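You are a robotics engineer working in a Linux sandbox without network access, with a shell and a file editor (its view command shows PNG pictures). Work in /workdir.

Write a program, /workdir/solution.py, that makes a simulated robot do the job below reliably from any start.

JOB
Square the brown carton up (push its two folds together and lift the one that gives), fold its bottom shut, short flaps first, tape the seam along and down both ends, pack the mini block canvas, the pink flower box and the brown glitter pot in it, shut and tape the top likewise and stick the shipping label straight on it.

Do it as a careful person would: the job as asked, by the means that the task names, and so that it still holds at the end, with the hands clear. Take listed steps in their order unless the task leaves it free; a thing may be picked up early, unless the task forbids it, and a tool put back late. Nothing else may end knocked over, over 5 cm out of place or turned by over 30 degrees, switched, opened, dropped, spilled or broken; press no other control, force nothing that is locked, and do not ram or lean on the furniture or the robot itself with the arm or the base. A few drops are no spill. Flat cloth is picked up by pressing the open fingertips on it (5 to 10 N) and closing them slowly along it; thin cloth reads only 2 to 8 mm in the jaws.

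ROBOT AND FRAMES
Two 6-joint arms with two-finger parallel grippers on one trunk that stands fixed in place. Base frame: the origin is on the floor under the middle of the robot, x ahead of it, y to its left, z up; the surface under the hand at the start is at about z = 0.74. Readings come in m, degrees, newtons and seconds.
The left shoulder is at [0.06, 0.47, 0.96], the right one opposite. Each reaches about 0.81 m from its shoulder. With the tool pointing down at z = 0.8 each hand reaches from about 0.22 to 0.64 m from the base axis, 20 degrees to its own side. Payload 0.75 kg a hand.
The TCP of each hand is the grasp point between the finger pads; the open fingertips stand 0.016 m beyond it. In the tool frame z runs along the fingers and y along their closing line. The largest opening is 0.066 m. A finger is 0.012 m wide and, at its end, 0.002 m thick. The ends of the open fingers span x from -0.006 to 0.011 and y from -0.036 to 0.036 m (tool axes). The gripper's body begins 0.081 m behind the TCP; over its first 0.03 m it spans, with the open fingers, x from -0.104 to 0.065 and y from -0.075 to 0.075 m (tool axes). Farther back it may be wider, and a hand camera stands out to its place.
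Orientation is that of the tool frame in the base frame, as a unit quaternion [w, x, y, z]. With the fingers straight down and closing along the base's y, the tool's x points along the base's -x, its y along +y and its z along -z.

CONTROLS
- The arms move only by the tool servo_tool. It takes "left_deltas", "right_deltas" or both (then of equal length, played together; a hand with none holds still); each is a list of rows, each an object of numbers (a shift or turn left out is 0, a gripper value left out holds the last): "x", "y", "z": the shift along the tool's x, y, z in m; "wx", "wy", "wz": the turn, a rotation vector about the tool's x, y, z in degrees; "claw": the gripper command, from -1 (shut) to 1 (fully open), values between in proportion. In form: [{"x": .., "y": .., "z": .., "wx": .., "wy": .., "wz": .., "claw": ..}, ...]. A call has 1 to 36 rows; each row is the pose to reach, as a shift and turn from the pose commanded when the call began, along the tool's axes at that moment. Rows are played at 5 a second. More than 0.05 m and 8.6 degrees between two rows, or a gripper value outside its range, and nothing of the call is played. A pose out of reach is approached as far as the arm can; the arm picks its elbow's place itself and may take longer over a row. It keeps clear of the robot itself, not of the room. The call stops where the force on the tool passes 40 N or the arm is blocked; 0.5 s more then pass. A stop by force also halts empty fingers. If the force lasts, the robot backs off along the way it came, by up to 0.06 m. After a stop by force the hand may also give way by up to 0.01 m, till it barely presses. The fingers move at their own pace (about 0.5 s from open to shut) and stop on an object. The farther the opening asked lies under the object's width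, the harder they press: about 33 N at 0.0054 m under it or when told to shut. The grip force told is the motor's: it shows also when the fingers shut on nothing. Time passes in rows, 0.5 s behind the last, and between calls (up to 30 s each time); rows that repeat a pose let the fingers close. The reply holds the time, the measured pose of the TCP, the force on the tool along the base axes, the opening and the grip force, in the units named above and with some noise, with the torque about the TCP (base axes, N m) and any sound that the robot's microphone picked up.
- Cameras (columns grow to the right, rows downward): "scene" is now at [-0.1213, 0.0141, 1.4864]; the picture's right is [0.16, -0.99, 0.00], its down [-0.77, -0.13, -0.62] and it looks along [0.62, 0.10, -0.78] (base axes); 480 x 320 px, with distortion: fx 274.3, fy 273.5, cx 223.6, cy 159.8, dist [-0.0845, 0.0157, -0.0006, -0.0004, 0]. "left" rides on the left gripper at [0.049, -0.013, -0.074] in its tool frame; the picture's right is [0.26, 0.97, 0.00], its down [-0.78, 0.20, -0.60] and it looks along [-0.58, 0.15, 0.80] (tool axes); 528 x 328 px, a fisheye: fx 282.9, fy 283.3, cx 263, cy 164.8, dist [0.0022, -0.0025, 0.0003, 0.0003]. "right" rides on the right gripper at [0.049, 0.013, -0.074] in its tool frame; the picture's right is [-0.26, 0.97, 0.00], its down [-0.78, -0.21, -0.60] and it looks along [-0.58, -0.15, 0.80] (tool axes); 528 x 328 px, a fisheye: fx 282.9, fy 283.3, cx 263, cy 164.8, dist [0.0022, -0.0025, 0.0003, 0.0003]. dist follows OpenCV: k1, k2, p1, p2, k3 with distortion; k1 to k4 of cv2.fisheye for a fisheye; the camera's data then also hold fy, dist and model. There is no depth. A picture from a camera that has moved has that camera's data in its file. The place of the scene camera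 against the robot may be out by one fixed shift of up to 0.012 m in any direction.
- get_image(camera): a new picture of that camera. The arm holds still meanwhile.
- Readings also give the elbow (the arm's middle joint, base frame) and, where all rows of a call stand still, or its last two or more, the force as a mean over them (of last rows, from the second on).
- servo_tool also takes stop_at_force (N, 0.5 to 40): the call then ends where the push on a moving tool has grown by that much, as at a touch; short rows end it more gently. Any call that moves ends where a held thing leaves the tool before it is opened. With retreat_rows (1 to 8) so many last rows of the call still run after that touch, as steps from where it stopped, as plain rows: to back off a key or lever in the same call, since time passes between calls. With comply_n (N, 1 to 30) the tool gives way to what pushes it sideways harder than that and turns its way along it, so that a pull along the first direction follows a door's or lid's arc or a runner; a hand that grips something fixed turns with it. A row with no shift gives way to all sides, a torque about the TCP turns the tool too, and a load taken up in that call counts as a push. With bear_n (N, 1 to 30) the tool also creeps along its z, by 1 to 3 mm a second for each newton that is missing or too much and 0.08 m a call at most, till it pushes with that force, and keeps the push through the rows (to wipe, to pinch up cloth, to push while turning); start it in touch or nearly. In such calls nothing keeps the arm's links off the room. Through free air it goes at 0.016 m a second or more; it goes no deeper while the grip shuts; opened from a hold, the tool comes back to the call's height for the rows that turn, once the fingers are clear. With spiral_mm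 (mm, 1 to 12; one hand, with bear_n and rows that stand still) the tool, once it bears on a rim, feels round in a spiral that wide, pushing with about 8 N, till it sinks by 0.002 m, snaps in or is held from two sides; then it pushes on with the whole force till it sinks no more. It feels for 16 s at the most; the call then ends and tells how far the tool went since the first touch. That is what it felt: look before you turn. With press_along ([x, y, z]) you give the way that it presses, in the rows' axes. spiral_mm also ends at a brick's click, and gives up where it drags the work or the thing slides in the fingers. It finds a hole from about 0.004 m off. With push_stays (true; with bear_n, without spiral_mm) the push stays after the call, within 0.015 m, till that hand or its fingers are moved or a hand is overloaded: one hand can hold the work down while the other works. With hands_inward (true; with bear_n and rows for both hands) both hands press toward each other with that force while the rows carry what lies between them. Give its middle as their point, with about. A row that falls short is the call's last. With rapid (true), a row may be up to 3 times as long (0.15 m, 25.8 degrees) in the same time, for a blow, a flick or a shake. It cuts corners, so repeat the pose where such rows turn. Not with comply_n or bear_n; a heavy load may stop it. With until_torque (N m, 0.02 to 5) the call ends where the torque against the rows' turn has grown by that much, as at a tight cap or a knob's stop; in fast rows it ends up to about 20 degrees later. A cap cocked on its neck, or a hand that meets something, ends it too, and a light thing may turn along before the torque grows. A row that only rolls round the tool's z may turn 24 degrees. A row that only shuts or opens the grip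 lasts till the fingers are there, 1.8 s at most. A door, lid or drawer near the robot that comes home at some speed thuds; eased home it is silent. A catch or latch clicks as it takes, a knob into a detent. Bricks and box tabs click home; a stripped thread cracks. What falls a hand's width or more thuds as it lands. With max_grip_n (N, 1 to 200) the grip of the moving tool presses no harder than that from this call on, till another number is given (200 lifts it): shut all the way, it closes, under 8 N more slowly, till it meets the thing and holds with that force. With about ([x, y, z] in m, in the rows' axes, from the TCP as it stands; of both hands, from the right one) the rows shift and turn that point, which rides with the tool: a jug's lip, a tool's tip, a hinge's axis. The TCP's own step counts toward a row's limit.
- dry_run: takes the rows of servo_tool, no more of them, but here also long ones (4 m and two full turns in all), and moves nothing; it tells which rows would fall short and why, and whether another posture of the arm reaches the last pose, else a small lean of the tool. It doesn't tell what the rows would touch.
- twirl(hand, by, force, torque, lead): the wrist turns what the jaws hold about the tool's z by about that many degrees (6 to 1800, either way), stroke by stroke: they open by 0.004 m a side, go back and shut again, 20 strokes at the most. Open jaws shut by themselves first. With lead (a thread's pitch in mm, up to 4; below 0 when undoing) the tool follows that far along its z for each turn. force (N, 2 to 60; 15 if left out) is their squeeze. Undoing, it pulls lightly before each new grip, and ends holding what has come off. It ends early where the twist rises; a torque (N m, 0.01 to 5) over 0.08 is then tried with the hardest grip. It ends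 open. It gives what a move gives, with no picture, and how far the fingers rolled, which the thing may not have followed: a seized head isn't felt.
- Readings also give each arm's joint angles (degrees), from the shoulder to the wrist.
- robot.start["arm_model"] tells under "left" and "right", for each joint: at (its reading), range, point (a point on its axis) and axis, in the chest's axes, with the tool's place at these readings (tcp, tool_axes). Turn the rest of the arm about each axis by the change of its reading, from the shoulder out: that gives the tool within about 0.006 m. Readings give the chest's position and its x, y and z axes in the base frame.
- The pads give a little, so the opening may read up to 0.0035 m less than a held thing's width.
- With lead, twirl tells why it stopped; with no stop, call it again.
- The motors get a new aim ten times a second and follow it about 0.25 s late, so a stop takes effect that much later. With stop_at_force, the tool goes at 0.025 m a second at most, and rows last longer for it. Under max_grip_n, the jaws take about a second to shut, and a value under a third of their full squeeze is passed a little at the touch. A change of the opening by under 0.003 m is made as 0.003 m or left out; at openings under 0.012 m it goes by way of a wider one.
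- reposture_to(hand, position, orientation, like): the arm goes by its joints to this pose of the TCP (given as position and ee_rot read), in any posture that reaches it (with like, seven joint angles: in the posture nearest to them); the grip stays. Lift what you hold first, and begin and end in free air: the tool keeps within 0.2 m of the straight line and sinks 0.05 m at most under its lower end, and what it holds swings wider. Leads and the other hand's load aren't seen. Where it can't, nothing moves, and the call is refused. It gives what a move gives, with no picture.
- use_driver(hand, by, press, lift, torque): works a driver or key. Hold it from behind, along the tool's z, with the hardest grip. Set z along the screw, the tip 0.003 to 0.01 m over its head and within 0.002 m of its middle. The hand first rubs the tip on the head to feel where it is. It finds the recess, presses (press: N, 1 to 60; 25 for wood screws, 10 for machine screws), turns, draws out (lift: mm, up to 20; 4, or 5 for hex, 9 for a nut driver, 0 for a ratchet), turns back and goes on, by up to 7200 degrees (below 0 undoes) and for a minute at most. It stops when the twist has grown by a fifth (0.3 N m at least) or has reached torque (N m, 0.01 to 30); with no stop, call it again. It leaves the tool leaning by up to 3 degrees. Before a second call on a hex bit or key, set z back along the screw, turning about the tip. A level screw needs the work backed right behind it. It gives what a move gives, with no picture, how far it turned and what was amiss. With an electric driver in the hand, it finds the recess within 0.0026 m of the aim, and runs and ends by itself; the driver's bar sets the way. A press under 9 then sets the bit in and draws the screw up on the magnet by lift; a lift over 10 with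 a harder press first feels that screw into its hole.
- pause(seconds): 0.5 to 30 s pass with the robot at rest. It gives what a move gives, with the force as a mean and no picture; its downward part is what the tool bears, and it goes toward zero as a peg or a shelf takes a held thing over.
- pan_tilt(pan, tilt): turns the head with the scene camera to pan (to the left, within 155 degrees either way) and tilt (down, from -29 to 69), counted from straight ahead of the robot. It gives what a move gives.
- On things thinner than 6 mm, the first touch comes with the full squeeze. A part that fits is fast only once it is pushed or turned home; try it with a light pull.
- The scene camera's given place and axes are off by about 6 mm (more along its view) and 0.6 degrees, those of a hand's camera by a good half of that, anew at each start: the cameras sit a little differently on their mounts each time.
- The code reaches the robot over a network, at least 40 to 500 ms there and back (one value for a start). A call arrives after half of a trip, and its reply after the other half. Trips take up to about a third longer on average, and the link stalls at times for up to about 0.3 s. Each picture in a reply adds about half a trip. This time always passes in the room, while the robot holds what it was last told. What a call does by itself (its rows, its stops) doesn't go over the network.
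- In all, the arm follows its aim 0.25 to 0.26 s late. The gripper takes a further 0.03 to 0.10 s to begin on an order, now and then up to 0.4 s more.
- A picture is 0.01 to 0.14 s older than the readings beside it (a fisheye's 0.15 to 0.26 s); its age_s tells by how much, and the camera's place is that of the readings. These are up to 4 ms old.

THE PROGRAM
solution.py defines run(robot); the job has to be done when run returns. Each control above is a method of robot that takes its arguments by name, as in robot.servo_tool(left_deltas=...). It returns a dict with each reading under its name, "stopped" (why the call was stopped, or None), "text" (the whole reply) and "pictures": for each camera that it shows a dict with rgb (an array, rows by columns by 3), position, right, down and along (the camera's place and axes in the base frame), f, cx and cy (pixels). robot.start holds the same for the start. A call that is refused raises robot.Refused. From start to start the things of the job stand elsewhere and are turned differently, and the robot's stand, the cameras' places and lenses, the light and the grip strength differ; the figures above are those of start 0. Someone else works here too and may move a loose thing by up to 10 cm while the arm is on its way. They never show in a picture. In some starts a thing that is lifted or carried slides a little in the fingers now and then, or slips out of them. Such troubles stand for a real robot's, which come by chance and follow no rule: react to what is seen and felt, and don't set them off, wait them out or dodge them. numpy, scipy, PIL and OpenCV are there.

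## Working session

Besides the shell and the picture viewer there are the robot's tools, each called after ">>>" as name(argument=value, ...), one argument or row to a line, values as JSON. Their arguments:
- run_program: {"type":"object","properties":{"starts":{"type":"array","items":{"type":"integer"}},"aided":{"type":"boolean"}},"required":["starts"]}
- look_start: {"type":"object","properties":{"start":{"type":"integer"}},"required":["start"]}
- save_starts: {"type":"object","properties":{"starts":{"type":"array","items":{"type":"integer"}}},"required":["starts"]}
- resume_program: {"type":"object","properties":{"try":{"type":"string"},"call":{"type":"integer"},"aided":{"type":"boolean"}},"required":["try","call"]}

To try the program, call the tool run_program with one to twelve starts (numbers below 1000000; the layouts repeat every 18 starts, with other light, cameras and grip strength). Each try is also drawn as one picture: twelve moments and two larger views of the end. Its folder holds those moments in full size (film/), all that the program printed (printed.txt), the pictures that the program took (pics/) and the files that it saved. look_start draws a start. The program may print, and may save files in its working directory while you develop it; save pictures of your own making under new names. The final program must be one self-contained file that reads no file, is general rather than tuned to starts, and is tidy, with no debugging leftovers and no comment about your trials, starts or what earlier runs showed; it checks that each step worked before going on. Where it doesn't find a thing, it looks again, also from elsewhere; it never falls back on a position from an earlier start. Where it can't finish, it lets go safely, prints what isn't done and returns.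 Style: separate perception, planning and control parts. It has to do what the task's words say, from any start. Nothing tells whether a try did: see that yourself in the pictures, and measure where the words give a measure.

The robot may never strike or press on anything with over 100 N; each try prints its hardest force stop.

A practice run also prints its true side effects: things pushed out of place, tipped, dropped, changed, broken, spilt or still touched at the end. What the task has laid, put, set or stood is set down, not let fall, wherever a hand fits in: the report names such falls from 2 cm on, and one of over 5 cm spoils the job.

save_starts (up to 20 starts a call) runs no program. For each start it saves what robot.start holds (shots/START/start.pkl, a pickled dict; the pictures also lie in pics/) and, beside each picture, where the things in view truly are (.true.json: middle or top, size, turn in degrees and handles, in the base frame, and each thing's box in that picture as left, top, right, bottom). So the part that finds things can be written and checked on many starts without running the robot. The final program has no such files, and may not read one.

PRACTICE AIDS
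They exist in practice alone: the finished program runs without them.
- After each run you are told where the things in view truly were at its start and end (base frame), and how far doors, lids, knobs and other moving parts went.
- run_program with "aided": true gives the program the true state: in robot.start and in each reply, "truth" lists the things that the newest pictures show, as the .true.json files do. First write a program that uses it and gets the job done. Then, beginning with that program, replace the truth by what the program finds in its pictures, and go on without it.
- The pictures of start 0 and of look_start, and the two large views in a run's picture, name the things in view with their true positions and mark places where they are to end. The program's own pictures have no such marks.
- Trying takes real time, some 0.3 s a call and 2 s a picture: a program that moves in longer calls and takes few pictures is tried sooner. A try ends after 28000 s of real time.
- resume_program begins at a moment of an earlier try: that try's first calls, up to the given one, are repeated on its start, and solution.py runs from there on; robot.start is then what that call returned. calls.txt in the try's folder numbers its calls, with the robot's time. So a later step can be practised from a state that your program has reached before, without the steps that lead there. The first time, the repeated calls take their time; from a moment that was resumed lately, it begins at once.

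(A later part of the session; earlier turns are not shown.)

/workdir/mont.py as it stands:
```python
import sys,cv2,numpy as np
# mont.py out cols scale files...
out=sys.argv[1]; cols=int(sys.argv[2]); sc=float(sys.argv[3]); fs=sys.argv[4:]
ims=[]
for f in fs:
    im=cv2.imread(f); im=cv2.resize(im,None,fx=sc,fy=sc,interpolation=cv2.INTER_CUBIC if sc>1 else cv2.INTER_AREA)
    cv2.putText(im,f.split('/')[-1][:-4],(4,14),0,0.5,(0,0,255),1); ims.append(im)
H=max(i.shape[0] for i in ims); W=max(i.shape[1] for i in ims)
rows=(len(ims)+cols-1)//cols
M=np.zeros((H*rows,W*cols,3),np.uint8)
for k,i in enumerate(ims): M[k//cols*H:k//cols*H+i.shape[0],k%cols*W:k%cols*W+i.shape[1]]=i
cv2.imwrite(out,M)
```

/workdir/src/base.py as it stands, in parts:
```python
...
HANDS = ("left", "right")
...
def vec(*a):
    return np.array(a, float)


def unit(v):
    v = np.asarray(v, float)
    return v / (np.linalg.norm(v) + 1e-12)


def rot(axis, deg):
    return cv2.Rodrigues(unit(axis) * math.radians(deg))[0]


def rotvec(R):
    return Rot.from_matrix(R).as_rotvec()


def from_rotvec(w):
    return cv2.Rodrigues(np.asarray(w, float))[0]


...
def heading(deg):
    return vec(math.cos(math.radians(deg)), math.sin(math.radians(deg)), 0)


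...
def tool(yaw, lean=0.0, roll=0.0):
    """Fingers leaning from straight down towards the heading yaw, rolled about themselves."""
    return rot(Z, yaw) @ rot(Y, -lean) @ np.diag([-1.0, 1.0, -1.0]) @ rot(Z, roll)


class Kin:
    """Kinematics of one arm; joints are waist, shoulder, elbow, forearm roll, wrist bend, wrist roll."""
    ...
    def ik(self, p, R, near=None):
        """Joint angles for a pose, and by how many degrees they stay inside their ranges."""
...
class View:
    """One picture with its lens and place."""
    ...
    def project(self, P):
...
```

```bash
cd /workdir; cat > src/bot.py <<'E'
class Bot:
    """Moves the hands through absolute poses, keeping track of what was last commanded."""

    def __init__(self, robot):
        self.robot = robot
        self.now = robot.start
        self.kin = {h: Kin(h) for h in HANDS}
        self.aim = {h: self.read(h) for h in HANDS}

    def read(self, hand):
        w, x, y, z = self.now[hand + "_ee_rot"]
        return np.array(self.now[hand + "_position"], float), Rot.from_quat([x, y, z, w]).as_matrix()

    def joints(self, hand):
        return np.array(self.now[hand + "_joint angles"], float)[[0, 1, 3, 4, 5, 6]]

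    def force(self, hand):
        return np.array(self.now[hand + "_ft_force"], float)

    def gap(self, hand):
        return self.now[hand + "_finger_gap"]

    def look(self, camera):
        self.now = self.robot.get_image(camera=camera)
        return View(self.now["pictures"][camera])

    def play(self, tracks, **options):
        """tracks: hand -> one (p, R, claw) for each row. Returns why it stopped, or None."""
        n = len(next(iter(tracks.values())))
        i = 0
        while i < n:
            j = min(n, i + 36)
            for h, track in tracks.items():
                for k in range(i + 1, j):
                    if np.linalg.norm(rotvec(self.aim[h][1].T @ track[k][1])) > 2.9:
                        j = k
                        break
            rows = {}
            for h, track in tracks.items():
                p0, R0 = self.aim[h]
                rows[h + "_deltas"] = []
                for p, R, claw in track[i:j]:
                    values = np.r_[R0.T @ (p - p0), np.degrees(rotvec(R0.T @ R))]
                    row = dict(zip(("x", "y", "z", "wx", "wy", "wz"), map(float, values)))
                    if claw is not None:
                        row["claw"] = float(claw)
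                    rows[h + "_deltas"].append(row)
            self.now = self.robot.servo_tool(**rows, **options)
            if self.now["stopped"]:
                for h in tracks:
                    self.aim[h] = self.read(h)
                return self.now["stopped"]
            for h, track in tracks.items():
                self.aim[h] = track[j - 1][:2]
            i = j
        return None

    def move(self, step=0.03, turn=7.0, claw=None, hold=0, options={}, **ways):
        """ways: hand -> pose or list of poses; both hands pass their n-th poses together."""
        ways = {h: [self.aim[h]] + (w if isinstance(w, list) else [w]) for h, w in ways.items()}
        tracks = {h: [] for h in ways}
        for k in range(1, len(next(iter(ways.values())))):
            legs = {h: (w[k - 1], np.asarray(w[k][0]) - w[k - 1][0], rotvec(w[k - 1][1].T @ w[k][1])) for h, w in ways.items()}
            n = max(1, *(math.ceil(max(np.linalg.norm(d) / step, np.degrees(np.linalg.norm(w)) / turn) - 1e-6) for _, d, w in legs.values()))
            for h, (a, d, w) in legs.items():
                c = claw.get(h) if isinstance(claw, dict) else claw
                tracks[h] += [(a[0] + d * t, a[1] @ from_rotvec(w * t), c) for t in np.arange(1, n + 1) / n]
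        for t in tracks.values():
            t += [t[-1]] * hold
        return self.play(tracks, **options)
E
cat > build.sh <<'E'
#!/bin/bash
# build.sh file... : base + bot + given files -> solution.py
cd /workdir; cat src/base.py > solution.py; for f in src/bot.py "$@"; do printf '\n\n' >> solution.py; cat $f >> solution.py; done; python3 -m py_compile solution.py
E
chmod +x build.sh; mkdir -p exp; cat > exp/dbg.py <<'E'
np.set_printoptions(precision=3, suppress=True, linewidth=200)
def st(b, tag="", hands=HANDS):
    s = f"[{tag}] t={b.now['time']} stop={b.now['stopped']}"
    for h in hands:
        p, R = b.read(h); a = b.aim[h]
        s += f" | {h[0]} p{p} e{np.round((p-a[0])*1000)} r{np.round(np.degrees(rotvec(R@a[1].T)),1)} F{b.force(h)} g{b.gap(h)}"
    print(s)
def tr(b, keys=("carton",)):
    out = []
    for t in b.now.get("truth", []):
        if any(k in t["name"] for k in keys) and 'leaflet' not in t['name']:
            n = t["name"].replace("brown carton", "C")
            if "now" in t: out.append(f"{n}={t['now']:.0f}")
            else: out.append(f"{n}@{t.get('centre', t.get('top'))} y{t.get('yaw')} t{t.get('tilt')}")
    print("   ", "; ".join(sorted(out)))
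def truth(b, name):
    for t in b.now.get("truth", []):
        if t["name"] == name: return t
E
cat > exp/e1.py <<'E'
import pickle,time
def run(robot):
    b=Bot(robot)
    b.move(left=(vec(.35,.3,1.0),tool(-30,20)),right=(vec(.4,-.35,.95),tool(30,20))); st(b,'a')
    r=robot.dry_run(right_deltas=[dict(z=0.5),dict(x=-1.0)]); print(r['text'], list(r))
    r=robot.dry_run(right_deltas=[dict(z=0.01)]); print(r['text'])
    for z in [.90,.95,.85]:
        b.move(right=(vec(.4,-.35,z),tool(30,20))); st(b,'z',['right'])
    for d in [.002,.004,.006,.008,.006,.004,.002,0,-.002,-.004]:
        b.move(right=(vec(.4+d,-.35,.85),tool(30,20))); st(b,'dx',['right'])
    for d in [.002,.004,.006,.008,.012,.016,.012,.008,.004,0,-.004]:
        b.move(right=(vec(.4,-.35,.85+d),tool(30,20))); st(b,'dz',['right'])
    # touch table
    b.move(right=(vec(.33,-.45,.80),tool(0,0)),claw=-1); st(b,'pre',['right'])
    b.move(right=(vec(.33,-.45,.72),tool(0,0)),step=.005,options=dict(stop_at_force=8)); st(b,'touch',['right']); print(b.now['text'])
    b.move(right=(b.aim['right'][0]+Z*.05,b.aim['right'][1])); st(b,'up',['right'])
    for z in [.77,.76,.755,.75,.745,.74,.735,.73,.72,.71,.70,.69]:
        b.move(right=(vec(.33,-.45,z),tool(0,0)),hold=2); st(b,f'press {z}',['right'])
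        if b.now['stopped']: print(b.now['text']); break
    b.move(right=(vec(.33,-.45,.85),tool(0,0))); st(b,'up',['right'])
    r=robot.reposture_to(hand='right',position=[.4,-.3,.9],orientation=[0,0,1,0]); print(r['text'])
    r=robot.pan_tilt(pan=0,tilt=55); print(r['text'][-200:], list(r['pictures']))
E
./build.sh exp/dbg.py exp/e1.py
```

```text
(no output)
```

>>> run_program(
  starts=[6],
  aided=true,
)

```text
start 6: the program ran to its end; ended at 43 s after 38 calls; force stops 1, the hardest at 49 N; side effects: none; picture: runs/004_start6/film.png
truly, at the start (base frame, m): brown carton middle [0.375, -0.004, 0.742], turned -90.0 degrees; mini block canvas middle [0.35, 0.185, 0.757], turned 127.0 degrees; brown carton inside top [0.326, -0.004, 0.823], turned -90.0 degrees; pink flower box middle [0.322, 0.303, 0.757], turned -160.0 degrees; brown glitter pot middle [0.572, 0.075, 0.76], turned 75.0 degrees; shipping label middle [0.581, 0.219, 0.815], turned -87.0 degrees; brown carton left wall middle [0.375, 0.026, 0.748], turned to 2.0 degrees (shut 90.0, open 0.0); brown carton front bottom flap middle [0.279, -0.004, 0.742], turned to 0.0 degrees (shut 90.0, open 0.0); brown carton left bottom flap middle [0.283, 0.026, 0.748], turned to 0.0 degrees (shut 90.0, open 0.0); brown carton back wall middle [0.377, -0.164, 0.751], turned to 178.0 degrees (shut 90.0, open 0.0); brown carton back bottom flap middle [0.28, -0.164, 0.751], turned to 0.0 degrees (shut 90.0, open 0.0); label feeder middle [0.607, 0.22, 0.777], turned -87.0 degrees; brown carton left top flap middle [0.468, 0.027, 0.748], turned to 0.0 degrees (shut 90.0, open 0.0); brown carton front top flap middle [0.472, -0.003, 0.742], turned to 0.0 degrees (shut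 90.0, open 0.0); brown carton back top flap middle [0.473, -0.163, 0.751], turned to 0.0 degrees (shut 90.0, open 0.0); red tape gun middle [0.472, -0.401, 0.769], turned 4.0 degrees
truly, at the end (base frame, m): brown carton middle [0.375, -0.004, 0.742], turned -90.0 degrees; mini block canvas middle [0.35, 0.185, 0.757], turned 127.0 degrees; brown carton inside top [0.326, -0.004, 0.823], turned -90.0 degrees; pink flower box middle [0.322, 0.303, 0.757], turned -160.0 degrees; brown glitter pot middle [0.572, 0.075, 0.76], turned 75.0 degrees; shipping label middle [0.581, 0.219, 0.815], turned -87.0 degrees; brown carton right wall middle [0.377, -0.194, 0.745], turned to 2.0 degrees (shut 90.0, open 0.0); red tape gun middle [0.472, -0.399, 0.769], turned -1.0 degrees; brown carton back wall middle [0.377, -0.164, 0.751], turned to 178.0 degrees (shut 90.0, open 0.0); brown carton back top flap middle [0.473, -0.163, 0.751], turned to 0.0 degrees (shut 90.0, open 0.0); brown carton right bottom flap middle [0.284, -0.194, 0.745], turned to -0.0 degrees (shut 90.0, open 0.0); brown carton back bottom flap middle [0.28, -0.164, 0.751], turned to 0.0 degrees (shut 90.0, open 0.0); brown carton front top flap middle [0.472, -0.003, 0.742], turned to 0.0 degrees (shut 90.0, open 0.0); label feeder middle [0.607, 0.22, 0.777], turned -87.0 degrees; brown carton front bottom flap middle [0.279, -0.004, 0.742], turned to 0.0 degrees (shut 90.0, open 0.0); brown carton left wall middle [0.375, 0.026, 0.748], turned to 2.0 degrees (shut 90.0, open 0.0)
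truly, parts that move: brown carton left wall turns from 90 (shut) to 0 (open) degrees: 2 at the start, 2 to 2 on the way, 2 at the end; brown carton front bottom flap turns from 90 (shut) to 0 (open) degrees: 0 at the start, 0 to 0 on the way, 0 at the end; brown carton left bottom flap turns from 90 (shut) to 0 (open) degrees: 0 at the start, 0 to 0 on the way, 0 at the end; brown carton back wall turns from 90 (shut) to 0 (open) degrees: 178 at the start, 178 to 178 on the way, 178 at the end; brown carton back bottom flap turns from 90 (shut) to 0 (open) degrees: 0 at the start, 0 to 0 on the way, 0 at the end; brown carton left top flap turns from 90 (shut) to 0 (open) degrees: 0 at the start, 0 to 0 on the way, 0 at the end; brown carton front top flap turns from 90 (shut) to 0 (open) degrees: 0 at the start, 0 to 0 on the way, 0 at the end; brown carton back top flap turns from 90 (shut) to 0 (open) degrees: 0 at the start, 0 to 0 on the way, 0 at the end
 e[-0.  2.  6.] r[-0.1  0.1  0.2] F[-4.1 -0.1 26.8] g0.0
[press 0.745] t=38.9 stop=stopped in row 3 (right hand): the force on the tool passed its limit at 49 N (the readings are from after the stop); the commanded pose is now the measured one | r p[ 0.33  -0.449  0.757] e[0. 0. 0.] r[0. 0. 0.] F[-2.1  0.1  0.1] g0.0
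time: 38.9
left_position: [0.3514, 0.3011, 0.9975]
left_ee_rot: [0.164, 0.251, 0.953, -0.042]
left_ft_force: [-2.1, 2.2, -0.6]
left_mean force: [-1.97, 1.88, -1.81]
left_ft_torque: [-0.22, -0.15, 0.04]
left_finger_gap: 0.0659
left_finger_force: 0.0
left_joint angles: [30.4, -14.8, 0.0, 120.2, -0.6, 55.2, 1.0]
left_elbow: [0.0441, 0.48, 1.265]
right_position: [0.3296, -0.4489, 0.7568]
right_ee_rot: [-0.001, -0.003, 1.0, 0.0]
right_ft_force: [-2.1, 0.1, 0.1]
right_mean force: [-10.22, -0.78, 40.26]
right_ft_torque: [-0.01, -0.13, 0.07]
right_finger_gap: 0.0
right_finger_force: 0.1
right_joint angles: [4.5, 17.2, 0.0, 138.2, 0.0, 24.8, 4.2]
right_elbow: [0.2049, -0.4591, 1.2289]
right joints allow a turn about the tool's z of: [170.0, -180.0]
chest position: [-0.0, 0.0002, 0.96]
chest axes: [[1.0, 0.0001, 0.0], [-0.0001, 1.0, 0.0001], [0.0, -0.0001, 1.0]]
head pan, tilt: [19.4, 48.1]
stops so far: 1, the hardest at 49 N
stopped in row 3 (right hand): the force on the tool passed its limit at 49 N (the readings are from after the stop); the commanded pose is now the measured one
[up] t=40.5 stop=None | r p[ 0.325 -0.449  0.844] e[-5.  1. -6.] r[-0.1  0.6 -0.2] F[-0.5  0.7 -6.7] g0.0
time: 41.9
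left_position: [0.3514, 0.3011, 0.9975]
left_ee_rot: [0.164, 0.251, 0.953, -0.042]
left_ft_force: [-1.7, 1.2, -1.7]
left_ft_torque: [-0.21, -0.17, -0.01]
left_finger_gap: 0.0659
left_finger_force: 0.0
left_joint angles: [30.4, -14.8, 0.0, 120.2, -0.6, 55.2, 1.0]
left_elbow: [0.0441, 0.48, 1.265]
right_position: [0.3964, -0.3024, 0.8946]
right_ee_rot: [-0.005, -0.001, 1.0, -0.004]
right_ft_force: [-7.3, -3.1, -1.1]
right_ft_torque: [0.1, -0.31, 0.04]
right_finger_gap: 0.0
right_finger_force: 0.1
right_joint angles: [26.6, 11.3, 0.0, 108.3, -0.2, 61.1, 26.6]
right_elbow: [0.165, -0.4169, 1.2421]
chest position: [-0.0, 0.0002, 0.96]
chest axes: [[1.0, 0.0, 0.0], [0.0, 1.0, 0.0], [0.0, 0.0, 1.0]]
head pan, tilt: [19.4, 48.1]
stops so far: 1, the hardest at 49 N
ht_elbow: [0.166, -0.4169, 1.2419]
chest position: [-0.0, 0.0002, 0.96]
chest axes: [[1.0, 0.0, 0.0], [0.0, 1.0, 0.0], [0.0, 0.0, 1.0]]
head pan, tilt: [0.0, 55.0]
stops so far: 1, the hardest at 49 N []
```

```bash
cd /workdir; cat $(ls -d runs/* | tail -1)/printed.txt | grep -v -E '^(left_|chest|head|right_elbow)' 
```

```text
[a] t=2.8 stop=None | l p[0.352 0.301 0.998] e[ 2.  1. -2.] r[0.3 0.3 0.5] F[ 9.2 -4.5  2.2] g0.0659 | r p[ 0.4   -0.35   0.946] e[-0. -0. -4.] r[0.6 1.  0.1] F[ 8.8  3.9 -1.3] g0.0659
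right hand would fall short: row 1, 2 (row 1: joint 2 at its end (1 is at the shoulder); short by 0.074 m and 0.0 degrees; no clear posture reaches the last pose from here) ['stopped', 'text', 'right hand would fall short', 'truth', 'pictures']
every row is in reach
[z] t=4.3 stop=None | r p[ 0.401 -0.349  0.905] e[1. 1. 5.] r[ 1.  -0.1 -0.2] F[1.3 0.3 4. ] g0.0659
[z] t=5.5 stop=None | r p[ 0.397 -0.35   0.943] e[-3.  0. -7.] r[0.8 1.1 0.1] F[ 1.2 -0.5 -5.6] g0.0659
[z] t=7.0 stop=None | r p[ 0.401 -0.348  0.853] e[1. 2. 3.] r[ 1.  -0.1  0. ] F[0.8 0.4 4.2] g0.0659
[dx] t=8.0 stop=None | r p[ 0.4   -0.348  0.852] e[-2.  2.  2.] r[ 1.1  0.  -0. ] F[-5.5 -1.3  1.4] g0.0659
[dx] t=8.9 stop=None | r p[ 0.401 -0.348  0.851] e[-3.  2.  1.] r[ 1.   0.1 -0.1] F[-5.6 -2.6 -0.6] g0.0659
[dx] t=9.8 stop=None | r p[ 0.402 -0.347  0.851] e[-4.  3.  1.] r[1.  0.1 0.1] F[-7.  -0.3  1. ] g0.0659
[dx] t=10.7 stop=None | r p[ 0.405 -0.348  0.851] e[-3.  2.  1.] r[ 0.9  0.2 -0. ] F[-7.3 -0.6  0.2] g0.0659
[dx] t=11.6 stop=None | r p[ 0.405 -0.348  0.851] e[-1.  2.  1.] r[ 0.9  0.2 -0. ] F[-0.8 -0.4 -0.6] g0.0659
[dx] t=12.5 stop=None | r p[ 0.405 -0.348  0.85 ] e[1. 2. 0.] r[ 0.9  0.2 -0. ] F[ 5.1  1.4 -1.3] g0.0659
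[dx] t=13.4 stop=None | r p[ 0.402 -0.348  0.849] e[ 0.  2. -1.] r[ 0.8  0.6 -0.1] F[ 7.4  1.1 -2.2] g0.0659
[dx] t=14.3 stop=None | r p[ 0.4   -0.349  0.847] e[-0.  1. -3.] r[ 0.9  0.9 -0. ] F[ 9.4  1.8 -3.7] g0.0659
[dx] t=15.3 stop=None | r p[ 0.398 -0.348  0.847] e[-0.  2. -3.] r[ 0.9  0.9 -0. ] F[ 8.4  2.5 -3.4] g0.0659
[dx] t=16.2 stop=None | r p[ 0.396 -0.349  0.847] e[-0.  1. -3.] r[ 0.9  0.9 -0. ] F[ 8.1  2.  -3.7] g0.0659
[dz] t=17.1 stop=None | r p[ 0.395 -0.349  0.847] e[-5.  1. -5.] r[ 0.9  0.9 -0. ] F[-1.1 -1.  -6.2] g0.0659
[dz] t=18.0 stop=None | r p[ 0.395 -0.349  0.848] e[-5.  1. -6.] r[0.7 1.1 0.1] F[ 1.1  0.1 -7.8] g0.0659
[dz] t=18.9 stop=None | r p[ 0.396 -0.348  0.849] e[-4.  2. -7.] r[0.6 1.2 0.1] F[ 0.6  0.  -8.9] g0.0659
[dz] t=19.8 stop=None | r p[ 0.395 -0.348  0.851] e[-5.  2. -7.] r[0.6 1.2 0.1] F[ 0.2  0.3 -8.1] g0.0659
[dz] t=20.7 stop=None | r p[ 0.396 -0.348  0.855] e[-4.  2. -7.] r[0.7 1.1 0.1] F[ 0.6 -1.4 -7.5] g0.0659
[dz] t=21.6 stop=None | r p[ 0.395 -0.348  0.859] e[-5.  2. -7.] r[0.8 1.1 0.1] F[ 0.8  1.  -7.7] g0.0659
[dz] t=22.5 stop=None | r p[ 0.396 -0.348  0.86 ] e[-4.  2. -2.] r[ 0.9  0.9 -0. ] F[ 0.2 -0.3 -1.1] g0.0659
[dz] t=23.4 stop=None | r p[ 0.399 -0.347  0.861] e[-1.  3.  3.] r[1.  0.1 0.1] F[-1.   0.4  4.1] g0.0659
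[dz] t=24.4 stop=None | r p[ 0.4   -0.347  0.858] e[0. 3. 4.] r[ 1.1 -0.1  0.2] F[0.6 0.7 4.9] g0.0659
[dz] t=25.3 stop=None | r p[ 0.401 -0.346  0.854] e[1. 4. 4.] r[ 1.1 -0.1  0.1] F[1.2 0.7 4.3] g0.0659
[dz] t=26.2 stop=None | r p[ 0.4   -0.347  0.85 ] e[0. 3. 4.] r[ 1.1 -0.1  0.1] F[0.9 0.4 4.5] g0.0659
[pre] t=28.1 stop=None | r p[ 0.333 -0.446  0.803] e[3. 4. 3.] r[ 1.1 -1.   0.2] F[ 0.5 -0.4  2.8] g0.0
[touch] t=31.1 stop=stopped in row 11 (right hand): the force on the tool changed by as much as was asked; the commanded pose now lies on the row's line, as far along as the tool got | r p[ 0.332 -0.446  0.757] e[0. 0. 0.] r[0. 0. 0.] F[ 1.1 -0.8  1.8] g0.0
time: 31.1
right_position: [0.3321, -0.4459, 0.757]
right_ee_rot: [0.004, 0.002, 1.0, 0.01]
right_ft_force: [1.1, -0.8, 1.8]
right_ft_torque: [-0.07, -0.03, 0.09]
right_finger_gap: 0.0
right_finger_force: 25.8
right_joint angles: [4.3, 17.2, 0.0, 138.0, 2.7, 24.2, 2.0]
right joints allow a turn about the tool's z of: [170.0, -170.0]
stopped in row 11 (right hand): the force on the tool changed by as much as was asked; the commanded pose now lies on the row's line, as far along as the tool got
[up] t=32.2 stop=None | r p[ 0.326 -0.445  0.802] e[-6.  1. -5.] r[-0.2  1.1  0.1] F[-0.7 -0.7 -7.3] g0.0
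[press 0.77] t=33.8 stop=None | r p[ 0.33  -0.448  0.773] e[-1.  2.  3.] r[-0.   0.2  0.2] F[-0.3  0.2  4.9] g0.0
[press 0.76] t=35.2 stop=None | r p[ 0.33  -0.448  0.763] e[-0.  2.  3.] r[-0.   0.1  0.2] F[2.6 0.9 4.5] g0.0
[press 0.755] t=36.5 stop=None | r p[ 0.33  -0.448  0.757] e[-0.  2.  2.] r[-0.   0.1  0.2] F[ 0.9 -0.4  4.7] g0.0
[press 0.75] t=37.8 stop=None | r p[ 0.33  -0.448  0.756] e[-0.  2.  6.] r[-0.1  0.1  0.2] F[-4.1 -0.1 26.8] g0.0
[press 0.745] t=38.9 stop=stopped in row 3 (right hand): the force on the tool passed its limit at 49 N (the readings are from after the stop); the commanded pose is now the measured one | r p[ 0.33  -0.449  0.757] e[0. 0. 0.] r[0. 0. 0.] F[-2.1  0.1  0.1] g0.0
time: 38.9
right_position: [0.3296, -0.4489, 0.7568]
right_ee_rot: [-0.001, -0.003, 1.0, 0.0]
right_ft_force: [-2.1, 0.1, 0.1]
right_mean force: [-10.22, -0.78, 40.26]
right_ft_torque: [-0.01, -0.13, 0.07]
right_finger_gap: 0.0
right_finger_force: 0.1
right_joint angles: [4.5, 17.2, 0.0, 138.2, 0.0, 24.8, 4.2]
right joints allow a turn about the tool's z of: [170.0, -180.0]
stops so far: 1, the hardest at 49 N
stopped in row 3 (right hand): the force on the tool passed its limit at 49 N (the readings are from after the stop); the commanded pose is now the measured one
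[up] t=40.5 stop=None | r p[ 0.325 -0.449  0.844] e[-5.  1. -6.] r[-0.1  0.6 -0.2] F[-0.5  0.7 -6.7] g0.0
time: 41.9
right_position: [0.3964, -0.3024, 0.8946]
right_ee_rot: [-0.005, -0.001, 1.0, -0.004]
right_ft_force: [-7.3, -3.1, -1.1]
right_ft_torque: [0.1, -0.31, 0.04]
right_finger_gap: 0.0
right_finger_force: 0.1
right_joint angles: [26.6, 11.3, 0.0, 108.3, -0.2, 61.1, 26.6]
stops so far: 1, the hardest at 49 N
ht_elbow: [0.166, -0.4169, 1.2419]
stops so far: 1, the hardest at 49 N []
```

```bash
cd /workdir; cat > tools.py <<'E'
import sys,json,glob,pickle; sys.path.insert(0,'/workdir/src')
from base import *
np.set_printoptions(precision=4, suppress=True, linewidth=200)
def load(png):
    d=json.load(open(png[:-4]+'.json')); d['rgb']=cv2.imread(png)[:,:,::-1].copy(); return View(d)
def ortho(v,z,c,size,res=0.0005,yaw=0,grid=0.02):
    n=(np.array(size)/res).astype(int)
    a,b=np.meshgrid((np.arange(n[0])-n[0]/2)*res,-(np.arange(n[1])-n[1]/2)*res)
    P=np.array([c[0],c[1],z])+a[...,None]*heading(yaw)+b[...,None]*heading(yaw+90)
    uv=v.project(P).astype(np.float32)
    im=cv2.remap(v.rgb[:,:,::-1],uv[...,0],uv[...,1],cv2.INTER_CUBIC)
    if grid:
        for i in range(-30,31):
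            for j in range(-30,31):
                x=int(n[0]/2+i*grid/res); y=int(n[1]/2+j*grid/res)
                cv2.circle(im,(x,y),3 if i==j==0 else (2 if i%5==0 or j%5==0 else 1),(255,0,0),-1)
    return im
def last(k=-1): return sorted(glob.glob('/workdir/runs/*'),key=lambda s:(int(s.split('/')[-1].split('_')[0]),s))[k]
E
cat > exp/dbg.py <<'E'
import pickle, builtins
np.set_printoptions(precision=3, suppress=True, linewidth=200)
_LOG = open("log.txt", "w")
def print(*a):
    builtins.print(*a, file=_LOG, flush=True)
def st(b, tag="", hands=HANDS):
    s = f"[{tag}] t={b.now['time']} n={getattr(b,'calls',0)}" + (f" STOP={b.now['stopped'][:90]}" if b.now['stopped'] else "")
    for h in hands:
        p, R = b.read(h); a = b.aim[h]
        s += f" | {h[0]} p{p} e{np.round((p-a[0])*1000)} r{np.round(np.degrees(rotvec(R@a[1].T)),1)} F{b.force(h)} g{b.gap(h)}"
    print(s)
def tr(b, keys=("carton",)):
    out = []
    for t in b.now.get("truth", []):
        if any(k in t["name"] for k in keys) and 'leaflet' not in t['name'] and 'inside' not in t['name']:
            n = t["name"].replace("brown carton", "").replace(" flap","").replace("bottom","B").replace("top","T")
            if "now" in t: out.append(f"{n}={t['now']:.0f}")
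            else: out.append(f"{n}@{t.get('centre', t.get('top'))} y{t.get('yaw')} t{t.get('tilt')}")
    print("   ", ";".join(sorted(out)))
def truth(b, name):
    for t in b.now.get("truth", []):
        if t["name"] == name: return t
E
cat > exp/e2.py <<'E'
def run(robot):
    b=Bot(robot)
    g=truth(b,'red tape gun'); c=np.array(g['centre']); yaw=g['yaw']; G=rot(Z,yaw)
    b.move(left=(vec(.35,.3,1.0),tool(-30,20)),right=(c+G@vec(0.03,0,.2),tool(yaw,-30))); st(b,'a')
    b.look('right')
    b.move(right=(c+G@vec(0.12,0,.12),tool(yaw,-35)),claw=1); b.look('right')
    b.move(right=(c+G@vec(0.16,0.10,.08),tool(yaw-90,10))); st(b); b.look('right')
    b.move(right=[(c+G@vec(0.12,0,.15),tool(yaw,-20)),(c+G@vec(0.13,-0.10,.07),tool(yaw+90,10))]); st(b); b.look('right')
    b.move(right=[(c+G@vec(0.05,-0.10,.1),tool(yaw+90,10))]); b.look('right')
    h=c+G@vec(-0.06,-0.017,0)
    b.move(right=[(h+Z*.12,tool(yaw,0))]); b.look('right')
    b.move(right=[(h+Z*.0,tool(yaw,0))],step=.015); st(b,'down'); b.look('right')
    b.move(right=b.aim['right'],claw=-1,hold=4); st(b,'grip'); b.look('right'); tr(b,['gun'])
    b.move(right=[(h+Z*.1,tool(yaw,0))],step=.01,hold=3); st(b,'lift'); b.look('right'); tr(b,['gun'])
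    b.move(right=[(h+Z*.2,tool(yaw,0)),(vec(.35,-.1,1.0),tool(90,90,90))],step=.02,turn=5,hold=3); st(b,'up'); b.look('right'); tr(b,['gun']); b.look('scene')
E
./build.sh exp/dbg.py exp/e2.py; python3 -c "
from tools import *
print(tool(90,90,90), Kin('right').ik(vec(.35,-.1,1.0),tool(90,90,90)), tool(90,90,-90))"
```

```text
[[-1. -0.  0.]
 [ 0.  0.  1.]
 [-0.  1. -0.]] (array([ 30.4085,  16.7877, 123.2722, -65.7731, -71.0375, 125.8344]), np.float64(33.962494692908734)) [[ 1. -0.  0.]
 [-0. -0.  1.]
 [-0. -1. -0.]]
```

>>> run_program(
  starts=[6],
  aided=true,
)

```text
start 6: the program ran to its end; ended at 37 s after 22 calls; force stops 0; side effects: none; picture: runs/005_start6/film.png
truly, at the start (base frame, m): brown carton middle [0.375, -0.004, 0.742], turned -90.0 degrees; mini block canvas middle [0.35, 0.185, 0.757], turned 127.0 degrees; brown carton inside top [0.326, -0.004, 0.823], turned -90.0 degrees; pink flower box middle [0.322, 0.303, 0.757], turned -160.0 degrees; brown glitter pot middle [0.572, 0.075, 0.76], turned 75.0 degrees; shipping label middle [0.581, 0.219, 0.815], turned -87.0 degrees; brown carton left wall middle [0.375, 0.026, 0.748], turned to 2.0 degrees (shut 90.0, open 0.0); brown carton front bottom flap middle [0.279, -0.004, 0.742], turned to 0.0 degrees (shut 90.0, open 0.0); brown carton left bottom flap middle [0.283, 0.026, 0.748], turned to 0.0 degrees (shut 90.0, open 0.0); brown carton back wall middle [0.377, -0.164, 0.751], turned to 178.0 degrees (shut 90.0, open 0.0); brown carton back bottom flap middle [0.28, -0.164, 0.751], turned to 0.0 degrees (shut 90.0, open 0.0); label feeder middle [0.607, 0.22, 0.777], turned -87.0 degrees; brown carton left top flap middle [0.468, 0.027, 0.748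], turned to 0.0 degrees (shut 90.0, open 0.0); brown carton front top flap middle [0.472, -0.003, 0.742], turned to 0.0 degrees (shut 90.0, open 0.0); brown carton back top flap middle [0.473, -0.163, 0.751], turned to 0.0 degrees (shut 90.0, open 0.0); red tape gun middle [0.472, -0.401, 0.769], turned 4.0 degrees
truly, at the end (base frame, m): brown carton middle [0.375, -0.004, 0.742], turned -90.0 degrees; mini block canvas middle [0.35, 0.185, 0.757], turned 127.0 degrees; brown carton inside top [0.326, -0.004, 0.823], turned -90.0 degrees; pink flower box middle [0.322, 0.303, 0.757], turned -160.0 degrees; brown glitter pot middle [0.572, 0.075, 0.76], turned 75.0 degrees; shipping label middle [0.581, 0.219, 0.815], turned -87.0 degrees; brown carton back bottom flap middle [0.28, -0.164, 0.751], turned to 0.0 degrees (shut 90.0, open 0.0); brown carton front bottom flap middle [0.279, -0.004, 0.742], turned to 0.0 degrees (shut 90.0, open 0.0); brown carton back wall middle [0.377, -0.164, 0.751], turned to 178.0 degrees (shut 90.0, open 0.0); brown carton left bottom flap middle [0.283, 0.026, 0.748], turned to 0.0 degrees (shut 90.0, open 0.0); brown carton left wall middle [0.375, 0.026, 0.748], turned to 2.0 degrees (shut 90.0, open 0.0); label feeder middle [0.607, 0.22, 0.777], turned -87.0 degrees; brown carton back top flap middle [0.473, -0.163, 0.751], turned to 0.0 degrees (shut 90.0, open 0.0); brown carton front top flap middle [0.472, -0.003, 0.742], turned to 0.0 degrees (shut 90.0, open 0.0); brown carton left top flap middle [0.468, 0.027, 0.748], turned to 0.0 degrees (shut 90.0, open 0.0)
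truly, parts that move: brown carton left wall turns from 90 (shut) to 0 (open) degrees: 2 at the start, 2 to 2 on the way, 2 at the end; brown carton front bottom flap turns from 90 (shut) to 0 (open) degrees: 0 at the start, 0 to 0 on the way, 0 at the end; brown carton left bottom flap turns from 90 (shut) to 0 (open) degrees: 0 at the start, 0 to 0 on the way, 0 at the end; brown carton back wall turns from 90 (shut) to 0 (open) degrees: 178 at the start, 178 to 178 on the way, 178 at the end; brown carton back bottom flap turns from 90 (shut) to 0 (open) degrees: 0 at the start, 0 to 0 on the way, 0 at the end; brown carton left top flap turns from 90 (shut) to 0 (open) degrees: 0 at the start, 0 to 0 on the way, 0 at the end; brown carton front top flap turns from 90 (shut) to 0 (open) degrees: 0 at the start, 0 to 0 on the way, 0 at the end; brown carton back top flap turns from 90 (shut) to 0 (open) degrees: 0 at the start, 0 to 0 on the way, 0 at the end
```

```bash
cd /workdir; R=$(ls -d runs/* | tail -1); ls $R $R/pics; cat $R/log.txt; python3 mont.py v/a.png 3 1.15 $(ls $R/pics/*.png | tail -n +4)
```

```text
runs/005_start6:
calls.txt
film
film.png
log.txt
pics
printed.txt
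solution.py

runs/005_start6/pics:
000_left.json
000_left.png
000_right.json
000_right.png
000_scene.json
000_scene.png
002_right.json
002_right.png
004_right.json
004_right.png
007_right.json
007_right.png
011_right.json
011_right.png
013_right.json
013_right.png
016_right.json
016_right.png
018_right.json
018_right.png
021_right.json
021_right.png
023_right.json
023_right.png
026_right.json
026_right.png
027_scene.json
027_scene.png
[a] t=3.3 n=0 | l p[0.351 0.301 0.999] e[ 1.  1. -1.] r[0.2 0.2 0.3] F[ 8.8 -4.4  2.2] g0.0659 | r p[ 0.501 -0.399  0.969] e[-1. -0. -0.] r[ 1.2 -0.1 -0.5] F[-16.6  -1.5  -4.6] g0.0659
[] t=8.7 n=0 | l p[0.351 0.301 0.998] e[ 1.  1. -2.] r[0.2 0.2 0.1] F[ 9.2 -4.3  2.9] g0.0659 | r p[ 0.557 -0.293  0.909] e[-67.  -3.  60.] r[ 1.3 -3.2  0.1] F[-12.5  -4.7  -0.7] g0.0659
[] t=16.0 n=0 | l p[0.351 0.301 0.998] e[ 1.  1. -2.] r[0.2 0.2 0.1] F[ 8.5 -4.3  2.3] g0.0659 | r p[ 0.543 -0.493  0.897] e[-65.  -2.  58.] r[ 1.3 -3.8 -0.3] F[ 4.  -0.7  4.4] g0.0659
[down] t=23.9 n=0 | l p[0.351 0.301 0.998] e[ 1.  1. -2.] r[0.2 0.2 0.1] F[ 9.1 -3.8  2.3] g0.0659 | r p[ 0.356 -0.424  0.818] e[-58.  -1.  49.] r[ 1.3 -4.2 -0.1] F[1. 0. 4.] g0.0659
[grip] t=26.3 n=0 | l p[0.351 0.301 0.998] e[ 1.  1. -2.] r[0.2 0.2 0.1] F[ 9.  -4.2  2.7] g0.0659 | r p[ 0.355 -0.423  0.817] e[-58.  -1.  48.] r[ 1.3 -4.2 -0.1] F[-2.1 -0.6  1.1] g0.0
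    red tape gun@[0.472, -0.401, 0.769] y4.0 t0
[lift] t=30.0 n=0 | l p[0.351 0.301 0.998] e[ 1.  1. -2.] r[0.2 0.2 0.1] F[ 9.7 -4.7  1.8] g0.0659 | r p[ 0.344 -0.424  0.909] e[-69.  -2.  40.] r[ 1.2 -2.8  0.1] F[ 1.1  0.5 -7. ] g0.0
    red tape gun@[0.472, -0.401, 0.769] y4.0 t0
[up] t=36.5 n=0 | l p[0.351 0.301 0.998] e[ 1.  1. -2.] r[0.2 0.2 0.1] F[ 8.4 -5.1  2.4] g0.0659 | r p[ 0.275 -0.107  1.045] e[-75.  -7.  45.] r[ 0.2 -3.9 -0.5] F[-5.  -3.3  2.1] g0.0
    
```

View /workdir/v/a.png

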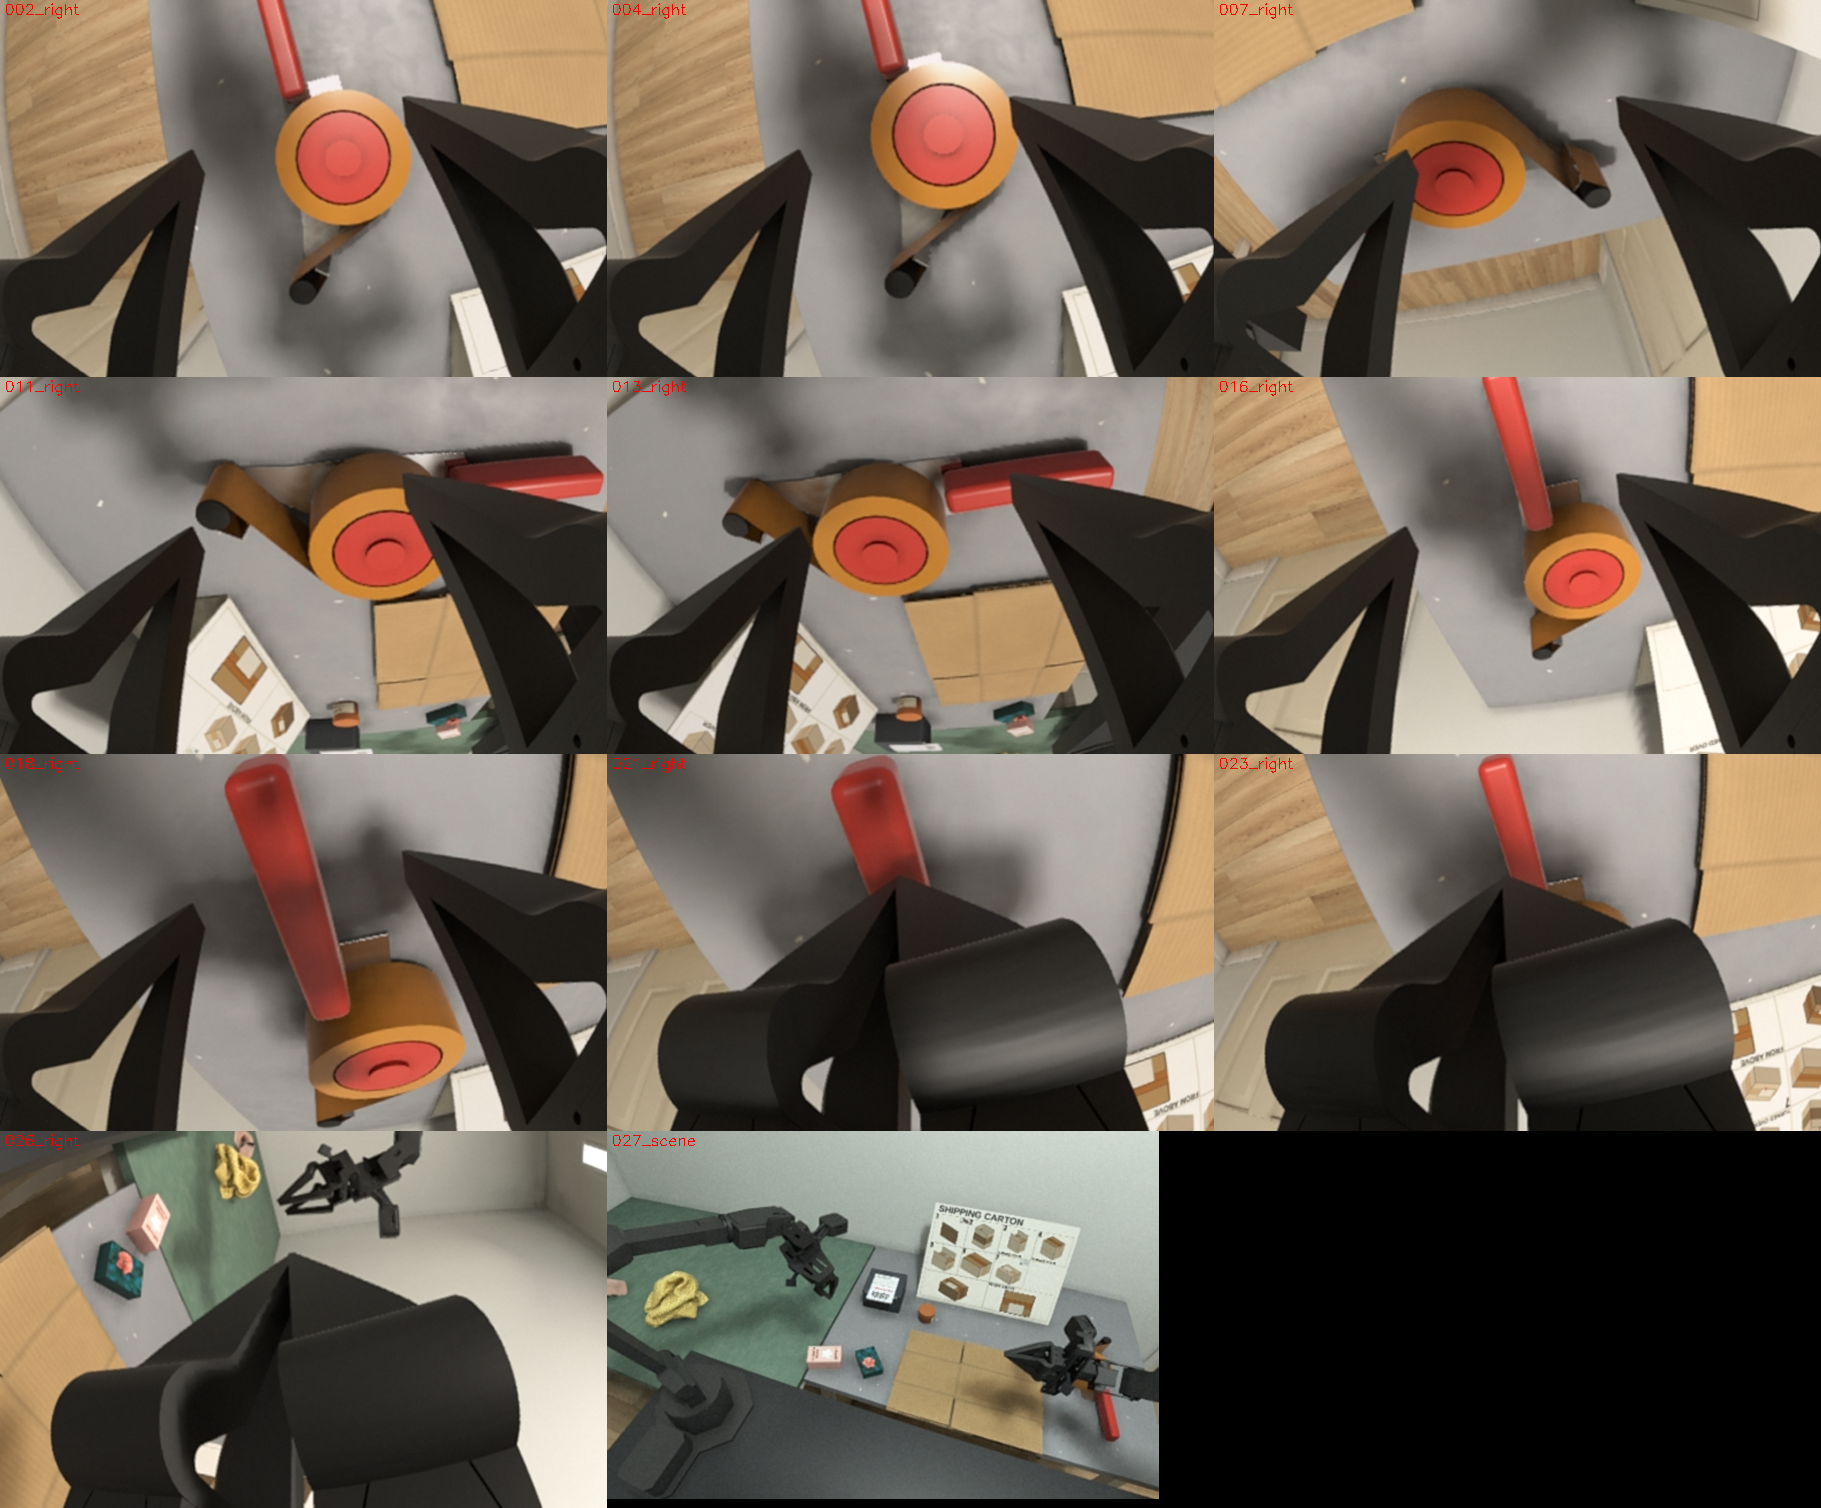

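```bash
cd /workdir; grep -c box\' runs/003_start0/printed.txt; grep "'box'" runs/003_start0/printed.txt | head -2 | cut -c1-300; python3 - <<'E'
from tools import *
ims=[]
for i in [0,4,6]:
  for c in ['right','left']:
    s=pickle.load(open(f'shots/{i}/start.pkl','rb')); v=View(s['pictures'][c])
    T={t['name']:t for t in json.load(open(f'shots/{i}/pics/000_{c}.true.json'))['things']}
    im=v.rgb[:,:,::-1].copy()
    for n in ['mini block canvas','pink flower box','shipping label','label feeder','brown glitter pot']:
        t=T.get(n)
        if not t or 'box' not in t: continue
        P=np.array([np.array(t['centre'])+rot(Z,t['yaw'])@(np.array(t['size'])*vec(a,b,cc)/2) for a in(-1,1) for b in(-1,1) for cc in (-1,1)])
        uv=v.project(P); print(i,c,n,np.r_[uv.min(0),uv.max(0)].round(0),t['box'])
E
```

```text
1
0 right mini block canvas [422. -54. 484.  12.] [417, -84, 497, 13]
0 right pink flower box [490. -28. 543.  33.] [470, -80, 568, 41]
0 right shipping label [507.  53. 548. 122.] [504, 11, 576, 122]
0 right label feeder [470.  52. 553. 139.] [471, 16, 576, 135]
0 right brown glitter pot [420.  67. 463. 111.] [433, 56, 478, 103]
0 left mini block canvas [184. -17. 250.  67.] [158, -44, 241, 44]
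0 left pink flower box [284.  43. 378. 120.] [275, 6, 375, 94]
0 left shipping label [241. 147. 338. 232.] [241, 120, 335, 205]
0 left label feeder [219. 125. 345. 247.] [221, 108, 337, 217]
0 left brown glitter pot [146. 119. 196. 178.] [145, 105, 186, 156]
4 right mini block canvas [460. -52. 528.  -3.] [433, -96, 541, 19]
4 right pink flower box [541.  43. 586.  82.] [531, 13, 576, 78]
4 right shipping label [520. 103. 567. 175.] [538, 79, 574, 114]
4 right label feeder [483.  94. 570. 192.] [494, 76, 575, 129]
4 right brown glitter pot [453.   6. 507.  63.] [449, -7, 511, 57]
4 left mini block canvas [152.   8. 227.  62.] [135, 4, 214, 60]
4 left pink flower box [264. 125. 338. 183.] [262, 113, 334, 166]
4 left shipping label [189. 184. 254. 246.] [194, 178, 254, 236]
4 left label feeder [175. 161. 265. 258.] [181, 162, 266, 246]
4 left brown glitter pot [126.  66. 179. 117.] [123, 68, 170, 104]
6 right mini block canvas [425. -31. 498.  49.] [407, -52, 495, 47]
6 right pink flower box [491. -36. 551.  20.] [458, -84, 568, 41]
6 right label feeder [431. 125. 520. 224.] [466, 198, 491, 207]
6 right brown glitter pot [370. 146. 419. 191.] [368, 149, 389, 185]
6 left mini block canvas [ 104. -106.  193.  -13.] [94, -104, 208, 2]
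6 left pink flower box [220. -96. 325. -36.] [218, -91, 330, -28]
6 left shipping label [103. 117. 171. 209.] [138, 127, 176, 212]
6 left label feeder [ 88. 104. 204. 227.] [133, 122, 206, 229]
```

```bash
cd /workdir; cat >> exp/dbg.py <<'E'
class Rec:
    """wraps the robot, records all replies"""
    def __init__(self, robot):
        self.r = robot; self.start = robot.start; self.Refused = robot.Refused; self.log = []; self.bot = None
        self.f = open("rec.pkl", "wb"); self.n = 0
        pickle.dump(("start", {}, robot.start), self.f)
    def __getattr__(self, name):
        fn = getattr(self.r, name)
        def call(**k):
            out = fn(**k); self.n += 1
            pickle.dump((name, k, out), self.f); self.f.flush()
            return out
        return call
    def note(self, *a):
        pickle.dump(("note", {}, a), self.f); self.f.flush()
E
sed -i "s/n={getattr(b,'calls',0)}/n={getattr(b.robot,'n',0)}/" exp/dbg.py
cat >> tools.py <<'E'
def rec(run):
    out=[]
    with open(run+'/rec.pkl','rb') as f:
        while True:
            try: out.append(pickle.load(f))
            except EOFError: return out
E
cat > exp/e3.py <<'E'
def run(robot):
    robot=Rec(robot); b=Bot(robot)
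    rng=np.random.default_rng(1)
    park={'left':(vec(.3,.4,1.05),tool(-20,20)),'right':(vec(.3,-.45,1.05),tool(20,20))}
    b.move(**park); b.look('scene')
    t=truth(b,'brown carton inside'); yaw=t['yaw']+90
    c=np.array(t['top'])+rot(Z,yaw)@vec(.05,-.08,0); c[2]=.75
    print(c,yaw)
    for h in HANDS:
        k=0; s=SIDE[h]
        while k<16:
            R=tool(-s*rng.uniform(10,90),rng.uniform(-10,70),rng.choice([0,0,0,180,180,90,-90])+rng.uniform(-30,30))
            d=R@unit(vec(-.40,.15*s,.9)); 
            cam=c-d*rng.uniform(.33,.42); p=cam-R@vec(.049,-.013*s,-.074)
            q,m=b.kin[h].ik(p,R,b.joints(h))
            if m<8 or p[2]<.93 or p[0]>.55 or p[0]<.2 or d[2]>-.7: continue
            p0,R0=b.aim[h]; w=rotvec(R0.T@R); qq=b.joints(h); ok=True
            for u in np.linspace(0,1,30):
                q2,m=b.kin[h].ik(p0+(p-p0)*u,R0@from_rotvec(w*u),qq)
                if m<5 or np.abs(q2-qq).max()>15 or abs(q2[4])<12: ok=False;break
                qq=q2
            if not ok: continue
            b.move(**{h:(p,R)},step=.045,turn=8.5,hold=2); st(b,k,[h]); robot.note('aim',h,b.aim[h]); b.look(h); k+=1
        q,m=b.kin[h].ik(*park[h]); r=Rot.from_matrix(park[h][1]).as_quat()
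        b.now=robot.reposture_to(hand=h,position=list(park[h][0]),orientation=[r[3],r[0],r[1],r[2]],like=[q[0],q[1],0,q[2],q[3],q[4],q[5]]); b.aim[h]=park[h]; st(b,'park',[h])
E
./build.sh exp/dbg.py exp/e3.py
```

```text
(no output)
```

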